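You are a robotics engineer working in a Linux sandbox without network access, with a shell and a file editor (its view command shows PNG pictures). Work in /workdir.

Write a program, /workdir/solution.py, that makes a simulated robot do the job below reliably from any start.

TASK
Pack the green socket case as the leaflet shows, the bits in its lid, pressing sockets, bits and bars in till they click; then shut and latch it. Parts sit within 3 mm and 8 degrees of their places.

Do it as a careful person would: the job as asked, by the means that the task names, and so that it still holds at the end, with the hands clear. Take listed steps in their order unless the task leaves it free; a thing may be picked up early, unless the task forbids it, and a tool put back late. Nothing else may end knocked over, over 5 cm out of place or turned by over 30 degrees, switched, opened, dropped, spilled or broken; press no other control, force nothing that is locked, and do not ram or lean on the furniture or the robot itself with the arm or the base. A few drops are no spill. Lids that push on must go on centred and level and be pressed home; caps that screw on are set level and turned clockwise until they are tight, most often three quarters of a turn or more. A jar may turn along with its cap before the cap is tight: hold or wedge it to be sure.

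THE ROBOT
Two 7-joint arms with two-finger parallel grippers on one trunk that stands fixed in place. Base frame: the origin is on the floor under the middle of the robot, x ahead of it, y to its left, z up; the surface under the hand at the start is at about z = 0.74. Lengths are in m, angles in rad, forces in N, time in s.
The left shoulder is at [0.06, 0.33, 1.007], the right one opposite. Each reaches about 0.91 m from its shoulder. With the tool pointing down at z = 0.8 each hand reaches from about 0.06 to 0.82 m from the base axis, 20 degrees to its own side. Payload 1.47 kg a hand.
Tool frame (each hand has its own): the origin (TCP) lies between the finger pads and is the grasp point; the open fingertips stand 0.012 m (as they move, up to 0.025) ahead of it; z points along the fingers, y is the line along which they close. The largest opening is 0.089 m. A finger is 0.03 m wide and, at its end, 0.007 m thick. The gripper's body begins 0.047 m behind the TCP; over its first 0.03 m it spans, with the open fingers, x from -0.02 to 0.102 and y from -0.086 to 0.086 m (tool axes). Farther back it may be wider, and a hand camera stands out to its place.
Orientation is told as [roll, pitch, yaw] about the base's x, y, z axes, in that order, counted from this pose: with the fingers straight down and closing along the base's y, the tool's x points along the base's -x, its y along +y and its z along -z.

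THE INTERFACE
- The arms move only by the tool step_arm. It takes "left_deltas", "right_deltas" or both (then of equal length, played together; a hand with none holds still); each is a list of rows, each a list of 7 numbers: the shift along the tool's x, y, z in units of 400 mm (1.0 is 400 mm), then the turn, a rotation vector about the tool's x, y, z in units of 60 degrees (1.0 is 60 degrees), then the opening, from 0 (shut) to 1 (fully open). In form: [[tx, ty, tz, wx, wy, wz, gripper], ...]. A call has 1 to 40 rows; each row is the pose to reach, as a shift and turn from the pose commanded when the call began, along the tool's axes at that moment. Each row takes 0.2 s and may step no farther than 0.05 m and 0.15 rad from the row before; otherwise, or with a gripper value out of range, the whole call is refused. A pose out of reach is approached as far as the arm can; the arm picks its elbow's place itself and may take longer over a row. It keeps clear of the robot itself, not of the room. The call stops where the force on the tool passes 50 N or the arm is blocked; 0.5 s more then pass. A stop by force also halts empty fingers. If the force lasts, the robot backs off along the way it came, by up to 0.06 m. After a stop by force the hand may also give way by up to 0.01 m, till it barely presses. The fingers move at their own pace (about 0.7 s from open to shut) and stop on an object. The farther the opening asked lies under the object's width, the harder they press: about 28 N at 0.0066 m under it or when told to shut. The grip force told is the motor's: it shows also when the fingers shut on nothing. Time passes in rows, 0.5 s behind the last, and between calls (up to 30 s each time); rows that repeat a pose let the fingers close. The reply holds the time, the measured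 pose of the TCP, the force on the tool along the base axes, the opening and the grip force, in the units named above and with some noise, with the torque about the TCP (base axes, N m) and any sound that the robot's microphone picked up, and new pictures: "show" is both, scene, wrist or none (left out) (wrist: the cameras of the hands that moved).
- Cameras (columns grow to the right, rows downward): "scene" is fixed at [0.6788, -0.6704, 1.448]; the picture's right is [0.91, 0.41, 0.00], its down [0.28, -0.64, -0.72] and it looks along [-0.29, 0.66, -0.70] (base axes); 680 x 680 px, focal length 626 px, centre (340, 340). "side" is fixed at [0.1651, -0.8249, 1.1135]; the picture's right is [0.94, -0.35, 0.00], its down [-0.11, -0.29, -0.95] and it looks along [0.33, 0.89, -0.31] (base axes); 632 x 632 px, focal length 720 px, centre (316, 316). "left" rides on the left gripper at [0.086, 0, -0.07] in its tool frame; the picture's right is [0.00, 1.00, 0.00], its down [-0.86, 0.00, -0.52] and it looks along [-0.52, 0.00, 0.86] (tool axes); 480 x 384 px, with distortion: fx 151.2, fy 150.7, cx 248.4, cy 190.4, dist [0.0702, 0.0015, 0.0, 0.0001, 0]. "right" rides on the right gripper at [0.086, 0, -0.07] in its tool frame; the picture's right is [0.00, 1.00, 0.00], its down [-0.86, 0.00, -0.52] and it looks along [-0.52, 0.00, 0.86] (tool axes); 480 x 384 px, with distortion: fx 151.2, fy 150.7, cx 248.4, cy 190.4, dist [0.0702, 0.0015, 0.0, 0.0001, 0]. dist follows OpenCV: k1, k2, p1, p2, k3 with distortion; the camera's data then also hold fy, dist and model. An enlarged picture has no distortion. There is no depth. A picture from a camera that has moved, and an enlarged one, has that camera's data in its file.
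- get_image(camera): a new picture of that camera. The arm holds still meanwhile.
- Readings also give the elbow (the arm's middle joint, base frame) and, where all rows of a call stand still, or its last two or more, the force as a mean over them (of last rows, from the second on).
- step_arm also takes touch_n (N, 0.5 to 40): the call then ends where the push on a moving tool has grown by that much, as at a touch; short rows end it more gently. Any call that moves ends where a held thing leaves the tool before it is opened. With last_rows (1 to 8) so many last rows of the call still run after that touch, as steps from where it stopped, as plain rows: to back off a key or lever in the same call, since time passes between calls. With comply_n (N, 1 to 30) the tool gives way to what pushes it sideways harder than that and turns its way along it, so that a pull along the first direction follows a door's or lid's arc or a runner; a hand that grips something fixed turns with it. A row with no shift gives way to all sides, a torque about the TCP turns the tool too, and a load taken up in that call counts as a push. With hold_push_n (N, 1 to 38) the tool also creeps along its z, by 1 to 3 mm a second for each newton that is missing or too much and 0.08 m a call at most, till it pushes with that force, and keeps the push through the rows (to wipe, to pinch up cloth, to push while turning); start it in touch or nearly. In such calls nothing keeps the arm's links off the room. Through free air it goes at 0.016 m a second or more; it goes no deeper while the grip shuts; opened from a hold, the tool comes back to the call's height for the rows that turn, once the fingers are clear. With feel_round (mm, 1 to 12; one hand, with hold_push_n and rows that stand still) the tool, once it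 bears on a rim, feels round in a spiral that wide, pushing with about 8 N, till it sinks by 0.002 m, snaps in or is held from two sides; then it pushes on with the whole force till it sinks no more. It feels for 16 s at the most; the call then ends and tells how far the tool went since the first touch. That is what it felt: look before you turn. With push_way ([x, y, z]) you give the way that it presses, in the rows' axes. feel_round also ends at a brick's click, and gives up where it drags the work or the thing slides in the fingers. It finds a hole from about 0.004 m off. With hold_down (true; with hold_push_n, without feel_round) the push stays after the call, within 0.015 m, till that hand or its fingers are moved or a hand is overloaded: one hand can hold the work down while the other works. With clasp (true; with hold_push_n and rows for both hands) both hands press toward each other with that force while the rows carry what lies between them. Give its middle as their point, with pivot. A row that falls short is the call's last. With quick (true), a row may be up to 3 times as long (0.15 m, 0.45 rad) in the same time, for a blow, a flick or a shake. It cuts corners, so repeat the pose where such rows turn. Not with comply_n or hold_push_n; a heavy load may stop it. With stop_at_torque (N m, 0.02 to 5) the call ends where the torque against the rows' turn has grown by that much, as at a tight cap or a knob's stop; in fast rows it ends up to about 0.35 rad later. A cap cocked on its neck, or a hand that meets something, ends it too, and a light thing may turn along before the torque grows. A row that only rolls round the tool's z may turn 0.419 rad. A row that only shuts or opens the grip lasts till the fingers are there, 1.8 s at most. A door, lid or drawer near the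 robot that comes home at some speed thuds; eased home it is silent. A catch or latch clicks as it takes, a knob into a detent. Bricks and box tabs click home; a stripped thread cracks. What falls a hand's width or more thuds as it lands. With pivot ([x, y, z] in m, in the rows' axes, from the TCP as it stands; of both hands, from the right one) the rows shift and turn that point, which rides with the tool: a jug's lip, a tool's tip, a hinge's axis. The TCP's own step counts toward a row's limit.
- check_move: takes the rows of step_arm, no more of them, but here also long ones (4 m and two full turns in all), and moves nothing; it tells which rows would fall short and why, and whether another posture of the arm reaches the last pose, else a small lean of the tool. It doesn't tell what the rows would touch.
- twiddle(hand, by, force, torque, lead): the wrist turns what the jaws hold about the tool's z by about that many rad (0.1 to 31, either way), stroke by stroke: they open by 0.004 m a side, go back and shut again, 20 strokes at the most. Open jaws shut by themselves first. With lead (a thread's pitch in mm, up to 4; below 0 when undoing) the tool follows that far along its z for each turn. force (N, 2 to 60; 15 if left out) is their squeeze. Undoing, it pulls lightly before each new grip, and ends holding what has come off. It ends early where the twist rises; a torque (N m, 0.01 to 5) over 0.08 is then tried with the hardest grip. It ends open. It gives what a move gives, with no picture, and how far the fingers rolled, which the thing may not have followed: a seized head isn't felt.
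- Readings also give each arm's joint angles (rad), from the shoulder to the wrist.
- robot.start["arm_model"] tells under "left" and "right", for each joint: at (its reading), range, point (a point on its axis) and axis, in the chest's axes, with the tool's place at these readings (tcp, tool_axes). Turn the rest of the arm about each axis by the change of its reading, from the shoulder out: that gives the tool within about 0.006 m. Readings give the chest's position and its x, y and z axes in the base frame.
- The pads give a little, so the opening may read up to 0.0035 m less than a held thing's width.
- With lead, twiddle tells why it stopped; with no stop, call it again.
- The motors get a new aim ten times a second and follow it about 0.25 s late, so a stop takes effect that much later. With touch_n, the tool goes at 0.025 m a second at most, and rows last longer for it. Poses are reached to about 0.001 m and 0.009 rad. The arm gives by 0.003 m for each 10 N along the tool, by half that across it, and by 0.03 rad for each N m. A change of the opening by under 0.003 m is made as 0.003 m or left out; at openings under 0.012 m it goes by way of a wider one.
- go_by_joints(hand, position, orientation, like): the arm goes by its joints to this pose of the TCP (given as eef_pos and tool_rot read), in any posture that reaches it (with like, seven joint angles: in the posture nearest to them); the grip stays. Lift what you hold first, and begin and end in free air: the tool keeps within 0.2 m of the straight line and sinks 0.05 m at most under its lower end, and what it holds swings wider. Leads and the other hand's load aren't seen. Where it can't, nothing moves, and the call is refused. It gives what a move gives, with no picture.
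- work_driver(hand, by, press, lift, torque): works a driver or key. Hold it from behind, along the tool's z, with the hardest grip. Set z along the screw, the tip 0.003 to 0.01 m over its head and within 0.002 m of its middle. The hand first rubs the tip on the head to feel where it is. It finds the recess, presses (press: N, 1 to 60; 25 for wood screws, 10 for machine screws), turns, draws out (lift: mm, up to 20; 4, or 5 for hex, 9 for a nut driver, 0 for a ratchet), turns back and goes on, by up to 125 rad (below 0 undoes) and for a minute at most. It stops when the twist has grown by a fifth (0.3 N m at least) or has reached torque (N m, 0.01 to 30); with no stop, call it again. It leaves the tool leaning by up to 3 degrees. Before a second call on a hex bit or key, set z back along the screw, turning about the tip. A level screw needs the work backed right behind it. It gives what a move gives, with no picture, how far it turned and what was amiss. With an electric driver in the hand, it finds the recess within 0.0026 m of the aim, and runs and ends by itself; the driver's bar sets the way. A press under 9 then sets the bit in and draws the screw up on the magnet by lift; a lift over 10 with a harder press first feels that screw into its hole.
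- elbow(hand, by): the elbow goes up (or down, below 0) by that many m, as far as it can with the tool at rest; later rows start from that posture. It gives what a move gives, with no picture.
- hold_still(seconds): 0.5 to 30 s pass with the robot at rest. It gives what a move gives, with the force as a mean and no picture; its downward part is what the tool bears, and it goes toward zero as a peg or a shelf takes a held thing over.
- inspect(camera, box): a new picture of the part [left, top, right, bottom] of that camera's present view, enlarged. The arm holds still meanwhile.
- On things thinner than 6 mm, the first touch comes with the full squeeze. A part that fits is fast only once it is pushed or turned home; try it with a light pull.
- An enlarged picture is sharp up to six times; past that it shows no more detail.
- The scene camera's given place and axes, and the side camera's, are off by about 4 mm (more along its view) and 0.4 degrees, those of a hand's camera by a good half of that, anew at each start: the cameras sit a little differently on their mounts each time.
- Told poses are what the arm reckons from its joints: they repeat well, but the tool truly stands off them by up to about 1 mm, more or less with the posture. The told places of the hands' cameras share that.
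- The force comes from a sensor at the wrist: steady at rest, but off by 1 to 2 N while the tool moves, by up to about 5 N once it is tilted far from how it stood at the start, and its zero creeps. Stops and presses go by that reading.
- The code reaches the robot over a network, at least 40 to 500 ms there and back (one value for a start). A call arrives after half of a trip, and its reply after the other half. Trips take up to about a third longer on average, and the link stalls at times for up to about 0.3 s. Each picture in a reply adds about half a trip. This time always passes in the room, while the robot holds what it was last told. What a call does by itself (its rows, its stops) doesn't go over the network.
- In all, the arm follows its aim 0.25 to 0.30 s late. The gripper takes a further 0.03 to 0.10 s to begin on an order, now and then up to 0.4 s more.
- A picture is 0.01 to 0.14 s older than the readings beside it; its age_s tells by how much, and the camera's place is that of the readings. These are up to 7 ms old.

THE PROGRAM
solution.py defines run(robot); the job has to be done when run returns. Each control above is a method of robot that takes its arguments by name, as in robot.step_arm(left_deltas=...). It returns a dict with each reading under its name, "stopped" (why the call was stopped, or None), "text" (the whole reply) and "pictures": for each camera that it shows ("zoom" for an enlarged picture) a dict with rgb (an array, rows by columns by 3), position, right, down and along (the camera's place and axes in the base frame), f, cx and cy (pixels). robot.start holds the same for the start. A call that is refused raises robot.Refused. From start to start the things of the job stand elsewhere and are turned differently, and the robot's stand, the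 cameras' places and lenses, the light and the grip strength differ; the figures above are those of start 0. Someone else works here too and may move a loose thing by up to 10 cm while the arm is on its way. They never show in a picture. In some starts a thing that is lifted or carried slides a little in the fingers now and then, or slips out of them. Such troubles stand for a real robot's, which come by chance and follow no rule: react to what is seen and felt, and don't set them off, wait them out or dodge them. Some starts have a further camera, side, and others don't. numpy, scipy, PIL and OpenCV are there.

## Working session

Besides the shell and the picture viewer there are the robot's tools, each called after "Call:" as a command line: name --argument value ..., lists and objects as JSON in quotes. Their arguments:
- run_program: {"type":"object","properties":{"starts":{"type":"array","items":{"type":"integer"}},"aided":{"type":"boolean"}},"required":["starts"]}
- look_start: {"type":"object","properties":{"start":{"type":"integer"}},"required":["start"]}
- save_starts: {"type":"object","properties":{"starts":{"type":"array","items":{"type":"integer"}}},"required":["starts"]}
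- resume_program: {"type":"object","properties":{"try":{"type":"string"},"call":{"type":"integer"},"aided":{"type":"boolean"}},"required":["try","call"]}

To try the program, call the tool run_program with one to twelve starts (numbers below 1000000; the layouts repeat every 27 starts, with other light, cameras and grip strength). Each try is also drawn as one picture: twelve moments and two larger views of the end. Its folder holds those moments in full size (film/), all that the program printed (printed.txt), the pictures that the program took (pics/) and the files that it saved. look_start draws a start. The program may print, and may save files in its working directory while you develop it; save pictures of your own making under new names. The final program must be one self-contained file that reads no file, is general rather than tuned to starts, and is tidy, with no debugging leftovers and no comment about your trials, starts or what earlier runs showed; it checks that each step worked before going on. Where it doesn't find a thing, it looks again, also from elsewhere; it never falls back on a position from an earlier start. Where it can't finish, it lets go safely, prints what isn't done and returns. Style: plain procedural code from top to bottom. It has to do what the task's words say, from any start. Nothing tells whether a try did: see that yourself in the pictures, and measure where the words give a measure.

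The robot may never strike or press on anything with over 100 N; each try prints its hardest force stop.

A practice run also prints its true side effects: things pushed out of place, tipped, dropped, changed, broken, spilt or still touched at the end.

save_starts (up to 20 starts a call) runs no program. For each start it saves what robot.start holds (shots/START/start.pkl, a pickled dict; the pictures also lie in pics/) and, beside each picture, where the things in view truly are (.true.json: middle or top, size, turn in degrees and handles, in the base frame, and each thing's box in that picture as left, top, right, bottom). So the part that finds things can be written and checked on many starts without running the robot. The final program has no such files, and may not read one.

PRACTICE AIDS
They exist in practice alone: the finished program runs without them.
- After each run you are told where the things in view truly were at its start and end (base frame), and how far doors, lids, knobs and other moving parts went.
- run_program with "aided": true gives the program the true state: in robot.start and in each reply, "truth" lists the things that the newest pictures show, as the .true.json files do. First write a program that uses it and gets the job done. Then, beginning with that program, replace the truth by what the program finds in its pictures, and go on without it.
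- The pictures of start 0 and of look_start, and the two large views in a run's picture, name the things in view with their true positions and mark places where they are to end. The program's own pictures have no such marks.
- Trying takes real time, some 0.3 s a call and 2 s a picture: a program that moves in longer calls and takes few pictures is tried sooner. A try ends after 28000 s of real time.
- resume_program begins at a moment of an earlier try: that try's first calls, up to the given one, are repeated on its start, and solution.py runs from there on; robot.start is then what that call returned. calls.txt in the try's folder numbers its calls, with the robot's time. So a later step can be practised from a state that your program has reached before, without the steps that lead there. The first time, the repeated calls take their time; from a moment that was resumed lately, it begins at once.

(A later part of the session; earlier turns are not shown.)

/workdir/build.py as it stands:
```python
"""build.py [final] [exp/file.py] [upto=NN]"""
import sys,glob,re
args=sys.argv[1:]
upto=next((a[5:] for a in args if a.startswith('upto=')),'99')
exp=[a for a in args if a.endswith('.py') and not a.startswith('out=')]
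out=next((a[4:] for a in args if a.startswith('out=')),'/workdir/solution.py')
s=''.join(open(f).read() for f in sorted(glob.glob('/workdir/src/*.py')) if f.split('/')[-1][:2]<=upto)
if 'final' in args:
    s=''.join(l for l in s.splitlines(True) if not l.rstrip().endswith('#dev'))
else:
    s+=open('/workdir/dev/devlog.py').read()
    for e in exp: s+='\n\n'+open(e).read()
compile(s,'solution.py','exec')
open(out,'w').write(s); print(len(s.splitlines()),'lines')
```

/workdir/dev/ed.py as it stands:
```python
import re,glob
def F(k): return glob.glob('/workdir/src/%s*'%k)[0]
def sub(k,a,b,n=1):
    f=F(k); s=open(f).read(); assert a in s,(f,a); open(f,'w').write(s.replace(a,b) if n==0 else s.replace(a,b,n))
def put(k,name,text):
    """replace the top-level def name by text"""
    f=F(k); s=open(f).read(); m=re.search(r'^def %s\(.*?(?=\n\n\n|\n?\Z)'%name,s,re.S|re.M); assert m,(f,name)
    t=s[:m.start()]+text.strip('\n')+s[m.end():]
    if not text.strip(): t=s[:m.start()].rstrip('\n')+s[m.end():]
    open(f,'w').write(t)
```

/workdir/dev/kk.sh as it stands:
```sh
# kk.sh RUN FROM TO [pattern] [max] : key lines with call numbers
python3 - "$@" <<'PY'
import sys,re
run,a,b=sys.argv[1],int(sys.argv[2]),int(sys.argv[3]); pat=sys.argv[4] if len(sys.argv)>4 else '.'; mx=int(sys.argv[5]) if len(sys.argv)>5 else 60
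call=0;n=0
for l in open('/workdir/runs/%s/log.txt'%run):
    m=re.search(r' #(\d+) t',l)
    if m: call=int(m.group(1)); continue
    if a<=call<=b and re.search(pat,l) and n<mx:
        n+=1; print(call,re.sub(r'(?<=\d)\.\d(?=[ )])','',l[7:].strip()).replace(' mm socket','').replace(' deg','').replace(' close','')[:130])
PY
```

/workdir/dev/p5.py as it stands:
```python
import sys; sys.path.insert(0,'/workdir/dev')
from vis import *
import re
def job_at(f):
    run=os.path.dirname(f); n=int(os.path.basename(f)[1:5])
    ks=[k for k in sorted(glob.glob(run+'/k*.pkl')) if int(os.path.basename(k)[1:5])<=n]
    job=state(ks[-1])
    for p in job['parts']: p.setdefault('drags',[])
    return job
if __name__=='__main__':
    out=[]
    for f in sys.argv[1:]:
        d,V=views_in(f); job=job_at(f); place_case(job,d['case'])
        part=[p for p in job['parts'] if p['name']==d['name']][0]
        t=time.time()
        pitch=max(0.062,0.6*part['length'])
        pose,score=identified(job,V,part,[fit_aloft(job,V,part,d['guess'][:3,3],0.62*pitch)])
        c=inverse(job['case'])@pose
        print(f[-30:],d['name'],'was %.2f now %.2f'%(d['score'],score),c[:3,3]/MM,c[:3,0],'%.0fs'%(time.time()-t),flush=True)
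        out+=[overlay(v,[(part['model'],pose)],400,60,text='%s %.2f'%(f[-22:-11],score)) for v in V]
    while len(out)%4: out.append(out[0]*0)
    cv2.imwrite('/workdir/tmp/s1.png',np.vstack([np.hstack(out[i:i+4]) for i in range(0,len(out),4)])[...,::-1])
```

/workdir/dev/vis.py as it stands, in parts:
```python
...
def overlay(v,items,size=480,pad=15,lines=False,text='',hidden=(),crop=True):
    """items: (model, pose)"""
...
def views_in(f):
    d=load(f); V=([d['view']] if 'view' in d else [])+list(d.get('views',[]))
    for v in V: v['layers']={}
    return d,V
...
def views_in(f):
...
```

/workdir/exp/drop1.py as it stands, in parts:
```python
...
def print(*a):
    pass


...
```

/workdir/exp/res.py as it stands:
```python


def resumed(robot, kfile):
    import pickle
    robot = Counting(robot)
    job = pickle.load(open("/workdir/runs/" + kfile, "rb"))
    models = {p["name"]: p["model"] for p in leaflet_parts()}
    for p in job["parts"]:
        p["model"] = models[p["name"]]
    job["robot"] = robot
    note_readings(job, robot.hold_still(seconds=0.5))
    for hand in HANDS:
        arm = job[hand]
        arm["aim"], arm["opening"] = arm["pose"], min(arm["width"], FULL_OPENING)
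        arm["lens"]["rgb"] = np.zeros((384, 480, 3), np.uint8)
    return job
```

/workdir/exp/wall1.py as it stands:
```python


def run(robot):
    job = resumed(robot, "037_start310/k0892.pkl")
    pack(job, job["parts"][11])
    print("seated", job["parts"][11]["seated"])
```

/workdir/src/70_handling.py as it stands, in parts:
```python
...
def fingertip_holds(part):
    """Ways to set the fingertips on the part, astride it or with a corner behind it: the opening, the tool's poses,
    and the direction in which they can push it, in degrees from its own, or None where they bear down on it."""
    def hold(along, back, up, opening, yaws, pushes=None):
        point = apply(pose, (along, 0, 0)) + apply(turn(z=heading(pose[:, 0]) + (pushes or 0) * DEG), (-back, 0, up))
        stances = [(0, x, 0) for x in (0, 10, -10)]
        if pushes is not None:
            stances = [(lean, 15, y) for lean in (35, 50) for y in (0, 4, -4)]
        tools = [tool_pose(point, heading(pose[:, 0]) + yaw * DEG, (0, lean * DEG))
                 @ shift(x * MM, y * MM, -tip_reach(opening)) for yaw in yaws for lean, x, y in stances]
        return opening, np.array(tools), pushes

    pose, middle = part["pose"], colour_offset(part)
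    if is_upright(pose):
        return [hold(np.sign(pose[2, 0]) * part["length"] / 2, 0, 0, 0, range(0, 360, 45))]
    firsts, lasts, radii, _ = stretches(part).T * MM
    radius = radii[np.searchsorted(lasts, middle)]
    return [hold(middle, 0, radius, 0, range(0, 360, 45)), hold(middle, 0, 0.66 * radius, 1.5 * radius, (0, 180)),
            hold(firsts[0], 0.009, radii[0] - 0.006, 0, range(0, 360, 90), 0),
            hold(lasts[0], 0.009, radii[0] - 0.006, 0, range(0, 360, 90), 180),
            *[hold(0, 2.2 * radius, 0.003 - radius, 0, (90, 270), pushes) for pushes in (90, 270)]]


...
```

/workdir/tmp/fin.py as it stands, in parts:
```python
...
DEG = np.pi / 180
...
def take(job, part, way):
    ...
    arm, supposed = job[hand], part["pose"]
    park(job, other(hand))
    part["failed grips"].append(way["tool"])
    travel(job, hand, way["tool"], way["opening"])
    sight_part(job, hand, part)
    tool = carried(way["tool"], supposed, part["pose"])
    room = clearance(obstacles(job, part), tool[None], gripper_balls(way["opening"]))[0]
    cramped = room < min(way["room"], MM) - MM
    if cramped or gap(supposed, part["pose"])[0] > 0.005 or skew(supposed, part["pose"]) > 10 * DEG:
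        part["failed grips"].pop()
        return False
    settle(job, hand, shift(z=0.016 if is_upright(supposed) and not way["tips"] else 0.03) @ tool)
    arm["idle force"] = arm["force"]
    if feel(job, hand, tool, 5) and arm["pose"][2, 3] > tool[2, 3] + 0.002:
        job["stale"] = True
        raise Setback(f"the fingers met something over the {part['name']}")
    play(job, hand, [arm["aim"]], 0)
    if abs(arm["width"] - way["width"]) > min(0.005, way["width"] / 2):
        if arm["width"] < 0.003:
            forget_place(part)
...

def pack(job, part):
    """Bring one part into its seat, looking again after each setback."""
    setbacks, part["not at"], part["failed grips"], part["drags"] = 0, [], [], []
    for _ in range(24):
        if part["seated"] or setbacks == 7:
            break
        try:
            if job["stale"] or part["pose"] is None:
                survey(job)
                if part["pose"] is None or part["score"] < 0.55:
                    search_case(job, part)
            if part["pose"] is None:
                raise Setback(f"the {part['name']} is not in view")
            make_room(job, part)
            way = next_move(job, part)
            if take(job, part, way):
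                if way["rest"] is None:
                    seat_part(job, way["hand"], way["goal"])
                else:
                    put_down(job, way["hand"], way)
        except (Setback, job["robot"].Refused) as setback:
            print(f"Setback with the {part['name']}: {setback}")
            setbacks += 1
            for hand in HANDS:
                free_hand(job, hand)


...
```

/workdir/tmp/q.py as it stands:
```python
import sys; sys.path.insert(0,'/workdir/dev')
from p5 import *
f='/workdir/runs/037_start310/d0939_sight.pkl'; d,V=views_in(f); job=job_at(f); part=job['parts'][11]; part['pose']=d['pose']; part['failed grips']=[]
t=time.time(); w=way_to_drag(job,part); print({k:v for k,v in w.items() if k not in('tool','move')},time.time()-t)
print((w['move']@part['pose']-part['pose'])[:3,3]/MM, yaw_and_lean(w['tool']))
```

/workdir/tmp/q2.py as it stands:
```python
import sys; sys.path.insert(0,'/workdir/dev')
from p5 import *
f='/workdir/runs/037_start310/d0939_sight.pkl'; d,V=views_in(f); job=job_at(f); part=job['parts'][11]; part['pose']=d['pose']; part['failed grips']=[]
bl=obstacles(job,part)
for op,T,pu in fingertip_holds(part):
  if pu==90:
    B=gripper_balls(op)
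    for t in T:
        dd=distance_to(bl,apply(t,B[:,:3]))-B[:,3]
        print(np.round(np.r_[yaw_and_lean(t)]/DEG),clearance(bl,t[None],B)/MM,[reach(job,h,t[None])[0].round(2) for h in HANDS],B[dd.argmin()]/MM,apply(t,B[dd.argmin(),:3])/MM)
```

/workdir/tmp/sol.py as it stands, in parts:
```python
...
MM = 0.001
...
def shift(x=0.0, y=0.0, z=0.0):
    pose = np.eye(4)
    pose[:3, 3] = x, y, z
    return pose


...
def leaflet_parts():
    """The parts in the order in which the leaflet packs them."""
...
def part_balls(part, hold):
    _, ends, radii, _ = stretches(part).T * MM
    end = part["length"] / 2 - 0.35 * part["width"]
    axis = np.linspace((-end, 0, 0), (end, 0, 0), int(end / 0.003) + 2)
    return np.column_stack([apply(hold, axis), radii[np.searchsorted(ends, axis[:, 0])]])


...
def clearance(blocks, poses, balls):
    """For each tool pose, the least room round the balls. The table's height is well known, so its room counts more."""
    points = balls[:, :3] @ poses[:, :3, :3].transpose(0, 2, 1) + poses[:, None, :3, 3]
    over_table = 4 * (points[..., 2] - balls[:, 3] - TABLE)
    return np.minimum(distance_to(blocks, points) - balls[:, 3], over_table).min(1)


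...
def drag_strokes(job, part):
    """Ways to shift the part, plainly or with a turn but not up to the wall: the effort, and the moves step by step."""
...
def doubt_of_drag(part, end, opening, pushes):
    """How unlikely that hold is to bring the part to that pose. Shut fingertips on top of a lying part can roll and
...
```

```bash
cd /workdir && timeout 300 python3 tmp/q2.py| sed 's/np.float64//g' | sed -n 4,6p; cat >> tmp/q2.py <<'EOF'
    t=T[5]
    for e,m in drag_strokes(job,part):
        end=m[-1]@part['pose']
        if np.isfinite(doubt_of_drag(part,end,0,90)) and e<1: print('S',round(e,2),(end-part['pose'])[:2,3]/MM,clearance(bl,m[::3]@t,B)/MM,clearance(bl,m,part_balls(part,shift(z=.002)@part['pose'])).min()/MM)
EOF
timeout 300 python3 tmp/q2.py | grep "^S" | head
```

```text
[141.  -0.  50.] [-1.32] [(-1.0), (0.98)] [  0.  36. -45.  20.] [ 718.64 -193.32  798.96]
[141.  -0.  50.] [-4.44] [(-1.0), (1.0)] [  0.  36. -45.  20.] [ 716.13 -196.44  798.96]
[141.  -0.  50.] [-1.16] [(-1.0), (0.96)] [16.   -6.2  21.26  0.  ] [ 795.16 -195.58  768.63]
S 0.3 [-3.38  4.96] [-1.16 -0.03  1.09  2.22] 7.800000000000029
S 0.3 [-5.02  3.29] [-1.16  0.51  2.19  3.86] 7.800000000000029
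S 0.3 [-5.89  1.12] [-1.16  0.81  2.54  2.91] 7.800000000000029
S 0.45 [-5.07  7.44] [-1.16  0.53  2.22  3.91] 7.800000000000029
S 0.45 [-7.53  4.93] [-1.16  1.35  3.86  6.1 ] 7.800000000000029
S 0.45 [-8.84  1.68] [-1.16  1.79  2.91  3.47] 7.800000000000029
S 0.6 [-1.78  3.23] [-1.16  1.03 -0.12 -3.75] 7.800000000000029
S 0.6 [-3.42  1.56] [-1.16  1.57  0.98 -2.11] 7.800000000000029
S 0.6 [-4.3  -0.61] [-1.16  1.86  1.56 -1.24] 7.800000000000029
S 0.65 [-7.32 10.74] [-1.16  1.28  3.72  6.16] 7.800000000000029
```

```bash
cd /workdir && sed -i 's/hold(0, 2.2 \* radius/hold(0, 2 * radius/' src/70_handling.py; timeout 300 python3 tmp/q.py| sed 's/np.float64//g'; python3 build.py exp/res.py exp/wall1.py; python3 dev/check.py
```

```text
{'cost': (6.598500822325914), 'frees': True, 'hand': 'right', 'opening': 0, 'pushes': 90} 16.33381175994873
[-10.13  14.88   0.  ] ((2.4641953613970706), array([-0.  ,  0.87]))
2550 lines
checked
```

Call:
resume_program --try "037_start310" --call 892

```text
start 310: the program ran to its end; ended at 1529 s after 128 calls; force stops 1, the hardest at 50 N; side effects: none; picture: runs/038_start310/film.png
truly, at the start (base frame, m): green socket case middle [0.464, -0.053, 0.753], turned -101.0 degrees; large ratchet middle [0.621, -0.325, 0.753], turned -97.0 degrees; ten millimetre socket middle [0.724, 0.172, 0.748], turned 142.0 degrees; eleven millimetre socket middle [0.589, 0.234, 0.749], turned 120.0 degrees; twelve millimetre socket middle [0.639, 0.206, 0.749], turned 158.0 degrees; thirteen millimetre socket middle [0.589, 0.285, 0.75], turned 80.0 degrees; fourteen millimetre socket middle [0.327, -0.123, 0.75], turned 36.0 degrees; fifteen millimetre socket middle [0.533, 0.144, 0.751], turned -79.0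 degrees; seventeen millimetre socket middle [0.335, 0.043, 0.752], turned -80.0 degrees; nineteen millimetre socket middle [0.521, 0.275, 0.755], turned 21.0 degrees; red bit socket middle [0.746, -0.15, 0.749], turned 134.0 degrees; orange bit socket middle [0.386, -0.47, 0.749], turned 79.0 degrees; yellow bit socket middle [0.543, -0.427, 0.749], turned -58.0 degrees; green bit socket middle [0.44, -0.312, 0.749], turned 174.0 degrees; blue bit socket middle [0.38, -0.373, 0.749], turned -41.0 degrees; purple bit socket middle [0.505, -0.336, 0.749], turned 84.0 degrees
truly, at the end (base frame, m): green socket case middle [0.462, -0.053, 0.753], turned -100.0 degrees; large ratchet middle [0.417, -0.051, 0.759], turned -101.0 degrees; ten millimetre socket middle [0.53, 0.046, 0.761], turned -95.0 degrees; eleven millimetre socket middle [0.524, 0.017, 0.76], turned -83.0 degrees; twelve millimetre socket middle [0.519, -0.013, 0.76], turned -16.0 degrees; thirteen millimetre socket middle [0.513, -0.044, 0.76], turned -97.0 degrees; fourteen millimetre socket middle [0.508, -0.074, 0.76], turned -109.0 degrees; fifteen millimetre socket middle [0.502, -0.105, 0.76], turned 66.0 degrees; seventeen millimetre socket middle [0.496, -0.136, 0.76], turned 104.0 degrees; nineteen millimetre socket middle [0.491, -0.167, 0.76], turned 25.0 degrees; red bit socket middle [0.636, 0.022, 0.757], turned -99.0 degrees; orange bit socket middle [0.386, -0.47, 0.749], turned 79.0 degrees; yellow bit socket middle [0.543, -0.427, 0.749], turned -58.0 degrees; green bit socket middle [0.44, -0.312, 0.749], turned 174.0 degrees; blue bit socket middle [0.38, -0.373, 0.749], turned -41.0 degrees; purple bit socket middle [0.505, -0.336, 0.749], turned 84.0 degrees
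seated True
```

```bash
cd /workdir && bash dev/kk.sh 038_start310 0 200 "red|pull|!!!|draw" 40 | grep -v "match"; cat dev/drops.sh; cat dev/drops.py | head -40
```

```text
46 sight red bit (-1 2 0) 0 0.67 (313 -67 8) (0.50 0.86 0.00)
46 --- drag red bit right (-10 14) twist 0 cost 4 hold 0/90 from (313 -67 8) (0.50 0.86 0.00)
58 sight red bit (-1 -1 0) 9 0.69 (300 -55 8) (0.36 0.93 0.00)
58 --- drag red bit right (-5 7) twist 0 cost 2 hold 0/90 from (300 -55 8) (0.36 0.93 0.00)
70 sight red bit (-1 0 0) 8 0.69 (293 -48 8) (0.23 0.97 0.00)
70 --- move red bit right (11 -0) cost 6 room 1 open 22/17 (568 144 748)
72 sight red bit (0 -1 0) 1 0.71
76 sight red bit (-1 1 0) 2 0.71 (292 -49 8) (0.22 0.98 0.00)
76 --- move red bit right (11 -0) cost 6 room 1 open 22/17 (568 144 748)
78 sight red bit (1 -1 0) 2 0.70
82 sight red bit (-1 1 0) 2 0.71 (292 -49 8) (0.22 0.98 0.00)
82 --- move red bit right (11 0) cost 6 room 1 open 22/17 (568 144 748)
84 sight red bit (1 -1 0) 0 0.71
93 held red bit (1 -0 0) 0 0.70
98 --- move red bit left (0 0) cost 0 room 6 open 29/17 seat
103 sight red bit (-1 -0 0) 0 0.68
109 held red bit (0 0 0) 0 0.58
112 held red bit (0 0 -0) 0 0.55
116 contact red bit (0 -0 -0)
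128 ===== red bit clicked True
# drops.sh RUN : per drop, counts
python3 - "$@" <<'PY'
import sys,re
for run in sys.argv[1:]:
    cur=None; call=0
    for l in open('/workdir/runs/%s/log.txt'%run):
        m=re.search(r'#(\d+)',l)
        if m: call=int(m.group(1))
        if 'DROP' in l: cur={'t':l.split('DROP')[1].strip(),'c':call,'drag':0,'set':0,'R':0,'search':0}
        elif cur:
            cur['drag']+='--- drag' in l; cur['set']+='!!!!!' in l; cur['R']+='ratchet out' in l; cur['search']+='] search' in l
        if 'RESULT' in l:
            if cur: print(run[9:],'#%d-%d'%(cur['c'],call),re.sub(r'\.\d(?=[ )])','',cur['t']),'d%d R%d s%d x%d'%(cur['drag'],cur['R'],cur['search'],cur['set']-1),l.split()[-1])
            elif 'False' in l: print(run[9:],call,l.strip())
            cur=None
PY
import sys,glob,re
AB=[('not where it was','W'),('not in view','V'),('no way','N'),('did not close','C'),('met something','M'),('slipped','S'),('has slid','L'),('gone home','H'),('does not sit','F'),('does not go','G'),('line up','U'),('stopped','X'),('bare table','B'),('fallen off','P')]
n=ok=0
for run in sorted(glob.glob('/workdir/runs/'+sys.argv[1])):
    out=[];cur='';dropped=False
    for l in open(run+'/log.txt'):
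        if '] DROP' in l: cur+='|'; dropped=True
        elif '--- move' in l: cur+='.'
        elif '--- drag' in l: cur+='d'
        elif '--- flip' in l: cur+='f'
        elif '!!!!!' in l and 'dropped' not in l: cur+=('c' if 'the case' in l else '')+next((b for a,b in AB if a in l),'?')
        elif '] RESULT' in l:
            name=l.split('RESULT ')[1].replace(' mm socket','').replace(' bit','').split(); good=name[-1]=='True'
            n+=dropped; ok+=dropped and good
            if not good or re.search('[A-Zd]',cur): out.append('%s%s %s'%('' if good else '**',name[0],cur))
            cur='';dropped=False
    print(run[-3:],'; '.join(out))
print(ok,'of',n)
```

```bash
cd /workdir && cat > tmp/e.py <<'EOF'
import sys; sys.path.insert(0,'/workdir/dev')
from ed import *
sub('70','''> 10 * DEG:
        part["failed grips"].pop()
        return False
''','''> 10 * DEG:
        return False
''')
s=open('/workdir/exp/drop2.py').read()
s=s.replace('''        pack(job, part)
''','''        job["budget"] = job["robot"].calls + 650
        try:
            pack(job, part)
        except TimeoutError:
            pass
        if not parts[10]["seated"] and parts.index(part) > 10 if False else part["kind"] == "bit" and not parts[10]["seated"]:
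            job["budget"] = job["robot"].calls + 300
            try:
                pack(job, parts[10])
            except TimeoutError:
                pass
''').replace('not parts[10]["seated"] and parts.index(part) > 10 if False else ','')
s+='''

real_checkpoint = checkpoint


def checkpoint(job):
    real_checkpoint(job)
    if job["robot"].calls > job["budget"]:
        raise TimeoutError
'''
open('/workdir/exp/drop3.py','w').write(s)
EOF
python3 tmp/e.py; python3 build.py final out=tmp/fin.py && timeout 120 python3 dev/check.py /workdir/tmp/fin.py all | tail -3; python3 build.py exp/drop3.py; python3 dev/check.py; rm -rf src_039; cp -r src src_039
```

```text
2416 lines
long []
checked
2592 lines
checked
```

Call:
run_program --starts '[1,8,10,11,15,19]'

```text
start 1: the program ran to its end; ended at 4272 s after 3104 calls; force stops 1, the hardest at 50 N; side effects: none; picture: runs/039_start1/film.png
truly, at the start (base frame, m): green socket case middle [0.488, 0.05, 0.753], turned -90.0 degrees; large ratchet middle [0.66, -0.282, 0.753], turned -94.0 degrees; ten millimetre socket middle [0.507, 0.253, 0.748], turned 87.0 degrees; eleven millimetre socket middle [0.529, 0.409, 0.749], turned -31.0 degrees; twelve millimetre socket middle [0.801, 0.352, 0.749], turned 35.0 degrees; thirteen millimetre socket middle [0.39, 0.402, 0.75], turned -84.0 degrees; fourteen millimetre socket middle [0.768, 0.298, 0.75], turned 145.0 degrees; fifteen millimetre socket middle [0.491, 0.303, 0.751], turned -75.0 degrees; seventeen millimetre socket middle [0.42, 0.246, 0.752], turned -122.0 degrees; nineteen millimetre socket middle [0.576, 0.347, 0.755], turned -37.0 degrees; red bit socket middle [0.594, -0.146, 0.749], turned -50.0 degrees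; orange bit socket middle [0.411, -0.214, 0.749], turned -62.0 degrees; yellow bit socket middle [0.397, -0.128, 0.749], turned -99.0 degrees; green bit socket middle [0.55, -0.338, 0.749], turned -63.0 degrees; blue bit socket middle [0.48, -0.212, 0.749], turned -105.0 degrees; purple bit socket middle [0.385, 0.012, 0.749], turned -172.0 degrees
truly, at the end (base frame, m): green socket case middle [0.486, 0.048, 0.753], turned -89.0 degrees; large ratchet middle [0.44, 0.041, 0.759], turned -89.0 degrees; ten millimetre socket middle [0.533, 0.158, 0.76], turned -62.0 degrees; eleven millimetre socket middle [0.534, 0.128, 0.76], turned -180.0 degrees; twelve millimetre socket middle [0.534, 0.097, 0.76], turned 95.0 degrees; thirteen millimetre socket middle [0.534, 0.066, 0.76], turned 164.0 degrees; fourteen millimetre socket middle [0.535, 0.036, 0.76], turned 28.0 degrees; fifteen millimetre socket middle [0.535, 0.004, 0.76], turned 107.0 degrees; seventeen millimetre socket middle [0.535, -0.027, 0.761], turned 54.0 degrees; nineteen millimetre socket middle [0.536, -0.059, 0.76], turned -37.0 degrees; red bit socket middle [0.461, 0.08, 0.754], turned -20.0 degrees; orange bit socket middle [0.643, 0.119, 0.757], turned 91.0 degrees; yellow bit socket middle [0.643, 0.084, 0.757], turned 91.0 degrees; green bit socket middle [0.644, 0.049, 0.757], turned 91.0 degrees; blue bit socket middle [0.48, -0.212, 0.749], turned -105.0 degrees; purple bit socket middle [0.385, 0.012, 0.749], turned -172.0 degrees

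start 8: the program ran to its end; ended at 3498 s after 2620 calls; force stops 1, the hardest at 50 N; side effects: none; picture: runs/039_start8/film.png
truly, at the start (base frame, m): green socket case middle [0.45, -0.04, 0.753], turned -87.0 degrees; large ratchet middle [0.629, -0.316, 0.753], turned -95.0 degrees; ten millimetre socket middle [0.482, 0.245, 0.748], turned -149.0 degrees; eleven millimetre socket middle [0.614, 0.201, 0.749], turned -86.0 degrees; twelve millimetre socket middle [0.508, 0.14, 0.749], turned -72.0 degrees; thirteen millimetre socket middle [0.493, 0.299, 0.75], turned -119.0 degrees; fourteen millimetre socket middle [0.722, 0.085, 0.75], turned -44.0 degrees; fifteen millimetre socket middle [0.358, 0.174, 0.751], turned 172.0 degrees; seventeen millimetre socket middle [0.703, 0.168, 0.752], turned 51.0 degrees; nineteen millimetre socket middle [0.395, 0.227, 0.755], turned 116.0 degrees; red bit socket middle [0.435, -0.377, 0.749], turned 55.0 degrees; orange bit socket middle [0.501, -0.41, 0.749], turned -31.0 degrees; yellow bit socket middle [0.409, -0.323, 0.749], turned -81.0 degrees; green bit socket middle [0.495, -0.228, 0.749], turned -65.0 degrees; blue bit socket middle [0.335, -0.191, 0.749], turned -175.0 degrees; purple bit socket middle [0.406, -0.269, 0.749], turned -156.0 degrees
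truly, at the end (base frame, m): green socket case middle [0.449, -0.04, 0.753], turned -87.0 degrees; large ratchet middle [0.404, -0.047, 0.759], turned -87.0 degrees; ten millimetre socket middle [0.492, 0.072, 0.76], turned -86.0 degrees; eleven millimetre socket middle [0.493, 0.042, 0.76], turned 112.0 degrees; twelve millimetre socket middle [0.495, 0.011, 0.761], turned 110.0 degrees; thirteen millimetre socket middle [0.497, -0.019, 0.76], turned 64.0 degrees; fourteen millimetre socket middle [0.498, -0.05, 0.76], turned 108.0 degrees; fifteen millimetre socket middle [0.5, -0.081, 0.76], turned -66.0 degrees; seventeen millimetre socket middle [0.502, -0.113, 0.76], turned 93.0 degrees; nineteen millimetre socket middle [0.503, -0.145, 0.76], turned 119.0 degrees; red bit socket middle [0.601, 0.073, 0.757], turned -89.0 degrees; orange bit socket middle [0.603, 0.038, 0.757], turned 93.0 degrees; yellow bit socket middle [0.605, 0.003, 0.757], turned 94.0 degrees; green bit socket middle [0.606, -0.032, 0.757], turned -85.0 degrees; blue bit socket middle [0.335, -0.191, 0.749], turned -175.0 degrees; purple bit socket middle [0.406, -0.269, 0.749], turned -156.0 degrees

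start 10: the program ran to its end; ended at 4947 s after 3486 calls; force stops 0; side effects: set socket on the floor; picture: runs/039_start10/film.png
truly, at the start (base frame, m): green socket case middle [0.505, 0.076, 0.753], turned -93.0 degrees; large ratchet middle [0.643, -0.387, 0.753], turned 86.0 degrees; ten millimetre socket middle [0.656, 0.341, 0.748], turned -88.0 degrees; eleven millimetre socket middle [0.606, 0.314, 0.749], turned -85.0 degrees; twelve millimetre socket middle [0.387, 0.077, 0.749], turned -44.0 degrees; thirteen millimetre socket middle [0.384, -0.006, 0.75], turned -142.0 degrees; fourteen millimetre socket middle [0.446, 0.298, 0.75], turned -29.0 degrees; fifteen millimetre socket middle [0.647, 0.262, 0.751], turned 93.0 degrees; seventeen millimetre socket middle [0.562, 0.274, 0.752], turned -85.0 degrees; nineteen millimetre socket middle [0.518, 0.314, 0.755], turned -88.0 degrees; red bit socket middle [0.378, -0.335, 0.749], turned -107.0 degrees; orange bit socket middle [0.675, -0.117, 0.749], turned 104.0 degrees; yellow bit socket middle [0.581, -0.194, 0.749], turned 105.0 degrees; green bit socket middle [0.572, -0.286, 0.749], turned 66.0 degrees; blue bit socket middle [0.42, -0.119, 0.749], turned 160.0 degrees; purple bit socket middle [0.42, -0.194, 0.749], turned 137.0 degrees
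truly, at the end (base frame, m): green socket case middle [0.503, 0.076, 0.753], turned -92.0 degrees; large ratchet middle [0.457, 0.072, 0.759], turned -92.0 degrees; ten millimetre socket middle [0.555, 0.184, 0.76], turned 87.0 degrees; eleven millimetre socket middle [0.554, 0.154, 0.76], turned 90.0 degrees; twelve millimetre socket middle [0.553, 0.123, 0.76], turned 132.0 degrees; thirteen millimetre socket middle [0.797, -0.245, 0.01], turned 53.0 degrees; fourteen millimetre socket middle [0.551, 0.062, 0.76], turned 174.0 degrees; fifteen millimetre socket middle [0.55, 0.03, 0.76], turned -88.0 degrees; seventeen millimetre socket middle [0.549, -0.001, 0.76], turned 103.0 degrees; nineteen millimetre socket middle [0.548, -0.033, 0.76], turned -90.0 degrees; red bit socket middle [0.664, 0.175, 0.757], turned 89.0 degrees; orange bit socket middle [0.537, 0.158, 0.754], turned 100.0 degrees; yellow bit socket middle [0.661, 0.105, 0.757], turned 90.0 degrees; green bit socket middle [0.66, 0.07, 0.757], turned 90.0 degrees; blue bit socket middle [0.42, -0.119, 0.749], turned 160.0 degrees; purple bit socket middle [0.42, -0.194, 0.749], turned 137.0 degrees

start 11: the program ran to its end; ended at 2762 s after 1871 calls; force stops 1, the hardest at 50 N; side effects: none; picture: runs/039_start11/film.png
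truly, at the start (base frame, m): green socket case middle [0.496, -0.053, 0.753], turned -92.0 degrees; large ratchet middle [0.671, -0.342, 0.753], turned 90.0 degrees; ten millimetre socket middle [0.813, 0.093, 0.748], turned -111.0 degrees; eleven millimetre socket middle [0.613, 0.131, 0.749], turned -157.0 degrees; twelve millimetre socket middle [0.797, -0.019, 0.749], turned 102.0 degrees; thirteen millimetre socket middle [0.458, 0.158, 0.75], turned 115.0 degrees; fourteen millimetre socket middle [0.659, 0.117, 0.75], turned 86.0 degrees; fifteen millimetre socket middle [0.485, 0.33, 0.751], turned 142.0 degrees; seventeen millimetre socket middle [0.387, 0.31, 0.752], turned 119.0 degrees; nineteen millimetre socket middle [0.422, 0.231, 0.755], turned -99.0 degrees; red bit socket middle [0.381, -0.105, 0.749], turned -21.0 degrees; orange bit socket middle [0.52, -0.299, 0.749], turned -57.0 degrees; yellow bit socket middle [0.411, -0.239, 0.749], turned 103.0 degrees; green bit socket middle [0.603, -0.246, 0.749], turned 31.0 degrees; blue bit socket middle [0.413, -0.304, 0.749], turned 141.0 degrees; purple bit socket middle [0.542, -0.234, 0.749], turned -1.0 degrees
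truly, at the end (base frame, m): green socket case middle [0.496, -0.045, 0.753], turned -90.0 degrees; large ratchet middle [0.451, -0.051, 0.759], turned -90.0 degrees; ten millimetre socket middle [0.544, 0.065, 0.76], turned 68.0 degrees; eleven millimetre socket middle [0.544, 0.035, 0.76], turned 55.0 degrees; twelve millimetre socket middle [0.544, 0.004, 0.76], turned -81.0 degrees; thirteen millimetre socket middle [0.544, -0.026, 0.76], turned -95.0 degrees; fourteen millimetre socket middle [0.544, -0.057, 0.76], turned -87.0 degrees; fifteen millimetre socket middle [0.545, -0.088, 0.76], turned -97.0 degrees; seventeen millimetre socket middle [0.545, -0.12, 0.761], turned -90.0 degrees; nineteen millimetre socket middle [0.545, -0.152, 0.76], turned -99.0 degrees; red bit socket middle [0.653, 0.061, 0.757], turned 90.0 degrees; orange bit socket middle [0.653, 0.026, 0.757], turned 91.0 degrees; yellow bit socket middle [0.653, -0.009, 0.757], turned 90.0 degrees; green bit socket middle [0.653, -0.044, 0.757], turned 89.0 degrees; blue bit socket middle [0.413, -0.304, 0.749], turned 141.0 degrees; purple bit socket middle [0.542, -0.234, 0.749], turned -1.0 degrees

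start 15: the program ran to its end; ended at 3711 s after 2663 calls; force stops 1, the hardest at 50 N; side effects: none; picture: runs/039_start15/film.png
truly, at the start (base frame, m): green socket case middle [0.465, 0.115, 0.753], turned -96.0 degrees; large ratchet middle [0.602, -0.165, 0.753], turned -95.0 degrees; ten millimetre socket middle [0.565, 0.291, 0.748], turned 87.0 degrees; eleven millimetre socket middle [0.503, 0.327, 0.749], turned -21.0 degrees; twelve millimetre socket middle [0.491, 0.383, 0.749], turned 43.0 degrees; thirteen millimetre socket middle [0.44, 0.481, 0.75], turned 144.0 degrees; fourteen millimetre socket middle [0.366, 0.292, 0.75], turned -24.0 degrees; fifteen millimetre socket middle [0.721, 0.315, 0.751], turned -132.0 degrees; seventeen millimetre socket middle [0.437, 0.375, 0.752], turned 173.0 degrees; nineteen millimetre socket middle [0.347, 0.449, 0.755], turned 92.0 degrees; red bit socket middle [0.514, -0.266, 0.749], turned -27.0 degrees; orange bit socket middle [0.363, -0.082, 0.749], turned 79.0 degrees; yellow bit socket middle [0.337, 0.015, 0.749], turned -8.0 degrees; green bit socket middle [0.44, -0.234, 0.749], turned -60.0 degrees; blue bit socket middle [0.418, -0.129, 0.749], turned 104.0 degrees; purple bit socket middle [0.352, -0.207, 0.749], turned -159.0 degrees
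truly, at the end (base frame, m): green socket case middle [0.471, 0.129, 0.753], turned -98.0 degrees; large ratchet middle [0.426, 0.129, 0.759], turned -98.0 degrees; ten millimetre socket middle [0.535, 0.231, 0.76], turned -98.0 degrees; eleven millimetre socket middle [0.53, 0.201, 0.76], turned 122.0 degrees; twelve millimetre socket middle [0.526, 0.17, 0.76], turned -118.0 degrees; thirteen millimetre socket middle [0.522, 0.14, 0.76], turned -84.0 degrees; fourteen millimetre socket middle [0.517, 0.109, 0.76], turned 88.0 degrees; fifteen millimetre socket middle [0.513, 0.078, 0.76], turned 40.0 degrees; seventeen millimetre socket middle [0.508, 0.047, 0.76], turned 46.0 degrees; nineteen millimetre socket middle [0.504, 0.016, 0.76], turned 84.0 degrees; red bit socket middle [0.452, 0.119, 0.754], turned 152.0 degrees; orange bit socket middle [0.637, 0.176, 0.757], turned 81.0 degrees; yellow bit socket middle [0.632, 0.141, 0.757], turned 135.0 degrees; green bit socket middle [0.627, 0.106, 0.757], turned 83.0 degrees; blue bit socket middle [0.418, -0.129, 0.749], turned 104.0 degrees; purple bit socket middle [0.352, -0.207, 0.749], turned -159.0 degrees

start 19: the program ran to its end; ended at 3642 s after 2735 calls; force stops 1, the hardest at 50 N; side effects: none; picture: runs/039_start19/film.png
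truly, at the start (base frame, m): green socket case middle [0.429, -0.014, 0.753], turned -90.0 degrees; large ratchet middle [0.596, -0.372, 0.753], turned -94.0 degrees; ten millimetre socket middle [0.572, 0.158, 0.748], turned 160.0 degrees; eleven millimetre socket middle [0.407, 0.198, 0.749], turned 70.0 degrees; twelve millimetre socket middle [0.466, 0.24, 0.749], turned -29.0 degrees; thirteen millimetre socket middle [0.324, 0.269, 0.75], turned 177.0 degrees; fourteen millimetre socket middle [0.686, 0.241, 0.75], turned 19.0 degrees; fifteen millimetre socket middle [0.57, 0.34, 0.751], turned 61.0 degrees; seventeen millimetre socket middle [0.585, 0.205, 0.752], turned 72.0 degrees; nineteen millimetre socket middle [0.48, 0.191, 0.755], turned -123.0 degrees; red bit socket middle [0.524, -0.391, 0.749], turned 84.0 degrees; orange bit socket middle [0.58, -0.188, 0.749], turned 89.0 degrees; yellow bit socket middle [0.338, -0.206, 0.749], turned 128.0 degrees; green bit socket middle [0.502, -0.26, 0.749], turned -9.0 degrees; blue bit socket middle [0.431, -0.457, 0.749], turned -135.0 degrees; purple bit socket middle [0.329, -0.446, 0.749], turned 72.0 degrees
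truly, at the end (base frame, m): green socket case middle [0.429, -0.014, 0.753], turned -90.0 degrees; large ratchet middle [0.383, -0.019, 0.759], turned -90.0 degrees; ten millimetre socket middle [0.478, 0.096, 0.76], turned -77.0 degrees; eleven millimetre socket middle [0.477, 0.066, 0.76], turned -106.0 degrees; twelve millimetre socket middle [0.477, 0.035, 0.76], turned 91.0 degrees; thirteen millimetre socket middle [0.477, 0.005, 0.76], turned 54.0 degrees; fourteen millimetre socket middle [0.477, -0.026, 0.76], turned -101.0 degrees; fifteen millimetre socket middle [0.477, -0.057, 0.76], turned -118.0 degrees; seventeen millimetre socket middle [0.477, -0.089, 0.76], turned -80.0 degrees; nineteen millimetre socket middle [0.477, -0.121, 0.76], turned -124.0 degrees; red bit socket middle [0.586, 0.091, 0.757], turned 87.0 degrees; orange bit socket middle [0.586, 0.056, 0.757], turned -166.0 degrees; yellow bit socket middle [0.586, 0.021, 0.757], turned 57.0 degrees; green bit socket middle [0.586, -0.014, 0.757], turned 92.0 degrees; blue bit socket middle [0.431, -0.457, 0.749], turned -135.0 degrees; purple bit socket middle [0.329, -0.446, 0.749], turned 72.0 degrees
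```

```bash
cd /workdir; bash dev/drops.sh 039_start{1,8,10,11,15,19} | grep -v "d0 R0 s[0-9] x0 True"
```

```text
1 #344-553 hard 14 mm socket (97 -39 55) (0.00 -0.00 1.00) d0 R0 s3 x1 True
1 #784-1415 hard short bar (27 77 47) (0.41 -0.91 0.00) d15 R0 s6 x6 False
1 #1500-2300 hard red bit (-16 41 47) (0.68 -0.73 -0.00) d2 R0 s101 x4 False
1 #2429-2590 hard yellow bit (110 11 46) (0.44 0.90 -0.00) d3 R0 s1 x0 True
1 #2602-2902 free green bit (133 -91 74) (0.81 -0.59 -0.00) d8 R0 s1 x0 True
1 #2913-3104 hard white bit (108 15 47) (0.24 -0.97 0.00) d2 R0 s1 x0 True
8 #547-671 hard 17 mm socket (99 116 55) (0.00 -0.00 1.00) d1 R0 s1 x0 True
8 #747-1211 hard short bar (105 -59 46) (-0.12 0.99 0.00) d15 R0 s2 x1 True
8 #1379-1618 hard orange bit (-31 14 47) (-0.53 -0.85 0.00) d1 R0 s1 x2 True
8 #1717-1908 free green bit (144 -16 75) (0.97 -0.24 0.00) d1 R0 s3 x1 True
8 #1918-2620 hard white bit (16 68 46) (-0.42 -0.91 -0.00) d3 R0 s76 x4 False
10 925 [1930] RESULT 13 mm socket False
10 #1426-1550 hard short bar (13 34 47) (-0.10 0.99 -0.00) d1 R0 s1 x0 True
10 #1748-2455 hard orange bit (23 93 46) (0.23 0.97 0.00) d6 R0 s77 x4 False
10 #2766-3486 hard white bit (0 -36 47) (-0.99 -0.13 -0.00) d0 R0 s100 x4 False
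11 #613-977 hard short bar (96 64 46) (0.62 0.79 -0.00) d10 R0 s1 x1 True
11 #1147-1401 hard orange bit (-37 105 47) (0.76 -0.65 -0.00) d2 R1 s1 x1 True
11 #1648-1871 hard white bit (-37 105 47) (0.75 -0.66 0.00) d3 R1 s1 x0 True
15 #639-911 hard short bar (104 -59 47) (-0.12 0.99 0.00) d5 R0 s2 x1 True
15 #961-1476 hard red bit (-20 -12 47) (0.28 0.96 -0.00) d2 R2 s6 x6 False
15 #1486-1674 hard orange bit (-19 13 47) (0.21 0.98 0.00) d0 R0 s2 x2 True
15 #1915-2663 hard white bit (97 -99 47) (-0.69 0.72 0.00) d0 R0 s100 x4 False
19 #602-731 hard short bar (105 -59 47) (-0.12 0.99 -0.00) d1 R0 s1 x0 True
19 #770-1444 hard red bit (-24 -120 46) (1.00 -0.00 -0.00) d15 R1 s3 x3 True
19 #1456-1746 hard orange bit (110 12 47) (0.44 0.90 0.00) d1 R0 s25 x0 True
19 #1756-2092 hard yellow bit (35 94 47) (1.00 0.07 0.00) d8 R0 s2 x1 True
19 #2105-2249 free green bit (139 -46 75) (0.95 -0.32 -0.00) d1 R0 s2 x0 True
19 #2259-2735 hard white bit (98 46 46) (-0.42 -0.91 0.00) d6 R0 s1 x0 True
```

```bash
cd /workdir && bash dev/kk.sh 039_start10 150 330 "13|!!!" 14 | grep -v "match\|search"; n=$(grep -n "move 13 mm" runs/039_start10/log.txt | head -1 | cut -d: -f1); sed -n "$n,$((n+13))p" runs/039_start10/log.txt | sed 's/ q (.*) M ([^)]*)//' | cut -c8-210
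```

```text
243 --- move 13 left (0 -35) cost 3 room 6 open 31/19 (568 -128 755)
246 sight 13 (0 4 0) 1 0.69
251 !!!!! it has slipped out of the fingers
296 survey (506 76 740) ['13']
--- move 13 mm socket left (0 -35) cost 3.4 room 6.0 open 31/19 (568.0 -128.0 755.0)
   #244 t336 l n1 (554.9 124.4 864.5) (87 0 -0) err (0.0 0.4 -0.5) F (0.1 -0.1 -0.2) w 0.0/0.0 g22  
   #245 t338 l n0 (374.2 -17.0 864.8) (38 -0 -35) err (-0.4 -0.0 -0.2) F (0.1 0.1 0.2) w 0.0/0.0 g23  
   #246 t339 l n2 (374.5 -16.4 835.0) (38 -0 -35) err (-0.1 0.6 0.0) F (0.3 -0.1 0.2) w 30.9/31.0 g0  
sight 13 mm socket (0.5 4.6 0.0) 1.0 deg 0.69
   #248 t340 l n3 (374.7 -12.3 801.3) (38 0 -35) err (-0.5 0.3 0.5) F (0.3 0.0 0.2) w 30.9/31.0 g0  
   #249 t343 l n11 (375.1 -12.3 771.3) (38 0 -35) err (-0.1 0.3 0.5) F (0.2 0.0 0.2) w 30.9/31.0 g0 {'touch_n': 5} 
   #250 t344 l n1 (375.1 -12.2 771.4) (38 -0 -35) err (-0.1 0.4 0.6) F (0.1 0.1 0.4) w 18.9/0.0 g29  
   #251 t346 l n5 (374.9 -12.1 835.6) (38 -0 -35) err (-0.3 0.5 0.6) F (0.2 -0.1 0.0) w 0.0/0.0 g23  stopped in row 5 (left hand): the held thing left the tool; the commanded pose is now the measured one
!!!!! it has slipped out of the fingers
   #252 t347 l n1 (375.0 -12.2 835.6) (38 -0 -35) err (0.1 -0.1 0.0) F (0.2 -0.2 0.1) w 0.0/0.0 g23  heard: thud
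   #253 t348 r n1 (300.0 -499.8 1030.1) (-132 0 -0) err (0.0 0.2 0.1) F (0.0 0.5 0.4) w 60.0/60.0 g0  
   #254 t349 l n1 (374.8 -11.9 865.3) (38 -0 -35) err (-0.1 0.2 0.3) F (0.3 -0.1 0.1) w 0.0/0.0 g22  
   #255 t351 l n0 (459.7 252.3 1020.3) (90 -0 10) err (-0.1 -0.0 0.3) F (0.5 -0.3 -0.2) w 0.0/0.0 g23  
```

```bash
cd /workdir && f(){ echo "== $1"; bash dev/kk.sh 039_start$1 $2 $3 "sight|drag|!!!|move|ratchet out|search.* 0\.(4[4-9]|[5-9].)$" $4 | sed 's/ bit//; s/ from (.*//' | cut -c1-100; }; f 1 1501 1900 12; f 8 1919 2300 16; f 10 1749 2200 22; f 10 2767 3000 6; f 15 1916 2150 6
```

```text
== 1
1502 !!!!! dropped
1553 search red (15 56 20) (-30 36 14) 0.70
1557 sight red (0 -0 0) 0 0.72 (-29 34 13) (-0.02 -1.00 0.00)
1557 --- drag red left (3 -8) twist 0 cost 10 hold 0/None
1570 sight red (-4 5 -0) 0 0.74 (-29 34 14) (-0.02 -1.00 0.00)
1570 --- drag red left (5 2) twist 0 cost 8 hold 0/None
1583 sight red (-1 -0 1) 2 0.69 (-25 34 15) (-0.03 -1.00 -0.04)
1583 --- move red left (0 43) cost 8 room 1 open 9/6 (600 256 748)
1593 sight red (-0 0 1) 6 0.72 (-24 33 17) (-0.02 -1.00 0.08)
1602 !!!!! the fingers did not on the red
1653 search red (15 56 20) (-26 34 15) 0.69
1657 search red (-48 56 20) (-26 33 16) 0.71
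== 8
1920 !!!!! dropped
1970 search white (15 56 20) (16 70 14) 0.62
1978 sight white (-0 0 3) 3 0.59 (16 69 16) (-0.43 -0.90 -0.02)
1978 --- drag white right (8 -0) twist 26 cost 4 hold 0/180
1999 sight white (-2 -2 1) 26 0.55 (18 71 18) (-0.38 -0.90 -0.23)
1999 --- drag white left (-2 1) twist 23 cost 4 hold 0/None
2014 sight white (2 -1 -1) 19 0.60 (17 72 16) (-0.26 -0.97 0.01)
2014 --- move white right (-1 45) cost 7 room 1 open 53/50 (536 -240 748)
2024 sight white (1 1 12) 13 0.60 (18 73 29) (-0.24 -0.94 0.24)
2029 --- move white right (0 31) cost 5 room 6 open 18/6 (584 -240 748)
2037 sight white (-1 -0 -13) 13 0.57 (17 72 15) (-0.24 -0.97 0.00)
2042 --- move white right (-0 45) cost 9 room 1 open 55/50 (520 -240 748)
2048 sight white (0 -1 6) 14 0.61 (17 70 22) (-0.24 -0.94 -0.25)
2053 --- move white right (-14 -0) cost 7 room 0 open 55/50 (520 -240 748)
2059 sight white (-1 2 -8) 14 0.60 (17 72 14) (-0.23 -0.97 0.00)
2069 sight white (-0 0 0) 0 0.62 (17 72 14) (-0.23 -0.97 0.00)
== 10
1750 !!!!! dropped
1801 search orange (15 112 20) (31 93 14) 0.59
1805 search orange (15 56 20) (31 94 16) 0.59
1819 search orange (-48 112 20) (-48 85 46) 0.48
1823 search orange (-48 56 20) (-48 76 47) 0.51
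1923 sight orange (-0 -0 -0) 5 0.62 (31 93 15) (0.23 0.97 0.10)
1923 --- drag orange left (-16 -31) twist 13 cost 7 hold 0/180
1943 sight orange (-0 -8 -0) 87 0.00 (15 55 15) (1.00 0.04 0.00)
1943 !!!!! the orange is not where it was
1996 search orange (15 112 20) (30 93 14) 0.59
2000 search orange (15 56 20) (31 94 16) 0.61
2004 sight orange (-0 -0 -2) 11 0.62 (31 93 13) (0.22 0.98 0.00)
2004 --- drag orange left (-15 -22) twist 13 cost 10 hold 0/180
2018 sight orange (8 13 8) 78 0.52 (26 84 22) (-0.89 0.20 -0.40)
2018 --- move orange left (0 24) cost 3 room 2 open 22/17 seat
2026 sight orange (4 8 -8) 89 0.58 (31 93 14) (0.21 0.98 0.00)
2032 sight orange (0 -0 0) 0 0.64 (32 93 14) (0.21 0.98 0.00)
2032 --- drag orange left (-4 -6) twist 12 cost 10 hold 0/None
2045 sight orange (2 2 -0) 10 0.60 (31 93 13) (0.18 0.98 0.00)
2045 --- drag orange left (-7 -18) twist 11 cost 18 hold 0/None
2058 sight orange (5 15 -0) 6 0.62 (30 93 13) (0.11 0.99 0.00)
2058 --- drag orange left (-16 -31) twist 6 cost 11 hold 0/180
== 10
2768 !!!!! dropped
2821 search white (15 -56 20) (-2 -68 29) 0.47
2841 search white (15 -112 20) (-2 -75 27) 0.45
2845 search white (78 -56 20) (38 -26 38) 0.46
2863 search white (-48 56 20) (-7 93 29) 0.51
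2893 search white (-48 112 20) (-11 99 38) 0.50
== 15
1917 !!!!! dropped
1970 search white (78 -112 20) (100 -97 14) 0.47
1992 search white (15 -56 20) (-26 -32 26) 0.47
2024 search white (-48 -112 20) (-11 -111 36) 0.47
2054 search white (15 56 20) (50 33 18) 0.52
2080 search white (15 112 20) (-2 94 32) 0.49
```

```bash
cd /workdir && f(){ echo "== $1"; bash dev/kk.sh 039_start$1 $2 $3 "sight|drag|!!!|move|ratchet out|search.* 0\.([6-9].)$" $4 | sed 's/ bit//; s/ from (.*//' | cut -c1-90; }; f 1 1658 2300 24;  f 8 2070 2620 16; ls runs/039_start10/d28[12]*search.pkl | head -2;  timeout 400 python3 dev/p5.py runs/039_start1/d1553_search.pkl runs/039_start8/d1970_search.pkl runs/039_start10/d1801_search.pkl runs/039_start10/d2821_search.pkl runs/039_start15/d1970_search.pkl 2>&1 | tail -1; ls runs/039_start1/d155*search.pkl runs/039_start8/d197*search.pkl runs/039_start10/d180*search.pkl runs/039_start15/d197*search.pkl
```

```text
== 1
1665 search red (-48 -0 20) (-26 34 14) 0.70
1763 --- move red left (13 52) cost 10 room 0 open 9/6 (600 256 748)
1772 sight red (0 0 0) 2 0.70 (-25 33 16) (-0.15 -0.98 0.09)
1781 !!!!! the fingers did not on the red
1832 search red (15 56 20) (-27 35 17) 0.71
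1836 search red (-48 56 20) (-27 35 16) 0.72
1844 search red (-48 0 20) (-27 35 16) 0.67
1942 --- move red left (0 0) cost 1 room 6 open 29/17 seat
1946 sight red (-6 -8 16) 90 0.26
1952 sight red (-6 -20 0) 90 0.00 (-147 -383 8) (1.00 0.00 0.00)
1952 !!!!! the red is not where it was
2004 search red (15 56 20) (-26 34 15) 0.66
2008 search red (-48 56 20) (-27 34 16) 0.72
2012 search red (15 0 20) (-26 34 15) 0.69
2016 search red (-48 0 20) (-27 34 14) 0.69
2114 --- move red left (-0 -35) cost 4 room 6 open 19/7 (616 256 748)
2123 sight red (-1 -2 -7) 80 0.00 (49 20 38) (1.00 0.00 0.00)
2123 !!!!! the red is not where it was
2176 search red (15 56 20) (-27 34 15) 0.68
2180 search red (-48 56 20) (-27 34 14) 0.71
2184 search red (15 0 20) (-26 34 16) 0.65
2188 search red (-48 0 20) (-26 33 16) 0.68
2286 --- move red left (-0 55) cost 4 room 6 open 19/7 (616 256 748)
2295 sight red (-1 8 -34) 110 0.47 (51 90 18) (0.21 -0.92 -0.32)
== 8
2085 sight white (0 0 0) 100 0.00 (20 78 13) (1.00 -0.05 0.00)
2085 !!!!! the white is not where it was
2255 !!!!! the white is not in view
2428 --- move white right (0 0) cost 0 room 6 open 29/17 seat
2432 sight white (-3 7 0) 0 0.27
2438 sight white (-2 -11 0) 6 0.33 (-146 187 8) (-0.01 -1.00 0.00)
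2438 !!!!! the white is not where it was
2609 --- move white right (0 0) cost 0 room 6 open 29/17 seat
2613 sight white (9 6 0) 11 0.29
2617 sight white (-2 -8 0) 0 0.32 (-146 161 8) (-0.01 -1.00 0.00)
2617 !!!!! the white is not where it was
runs/039_start10/d2822_search.pkl
runs/039_start10/d2826_search.pkl
FileNotFoundError: [Errno 2] No such file or directory: 'runs/039_start1/d1553_search.pkl'
runs/039_start1/d1554_search.pkl
runs/039_start10/d1802_search.pkl
runs/039_start10/d1806_search.pkl
runs/039_start15/d1971_search.pkl
runs/039_start15/d1975_search.pkl
runs/039_start15/d1979_search.pkl
runs/039_start8/d1971_search.pkl
```

```bash
cd /workdir && cat > tmp/q.py <<'EOF'
import sys; sys.path.insert(0,'/workdir/dev')
from p5 import *
out=[]
for f in ['10/d2822','10/d2826','15/d1971','8/d1971']:
    d,V=views_in('/workdir/runs/039_start%s_search.pkl'%f); M={p['name']:p['model'] for p in leaflet_parts()}
    out+=[overlay(v,[(M[d['name']],d['pose'])],380,60,text='%s %.2f'%(f,d['score']),crop=False) for v in V]
cv2.imwrite('/workdir/tmp/s1.png',np.vstack([np.hstack(out[i:i+4]) for i in range(0,len(out),4)])[...,::-1])
EOF
timeout 100 python3 tmp/q.py
```

```text
(no output)
```

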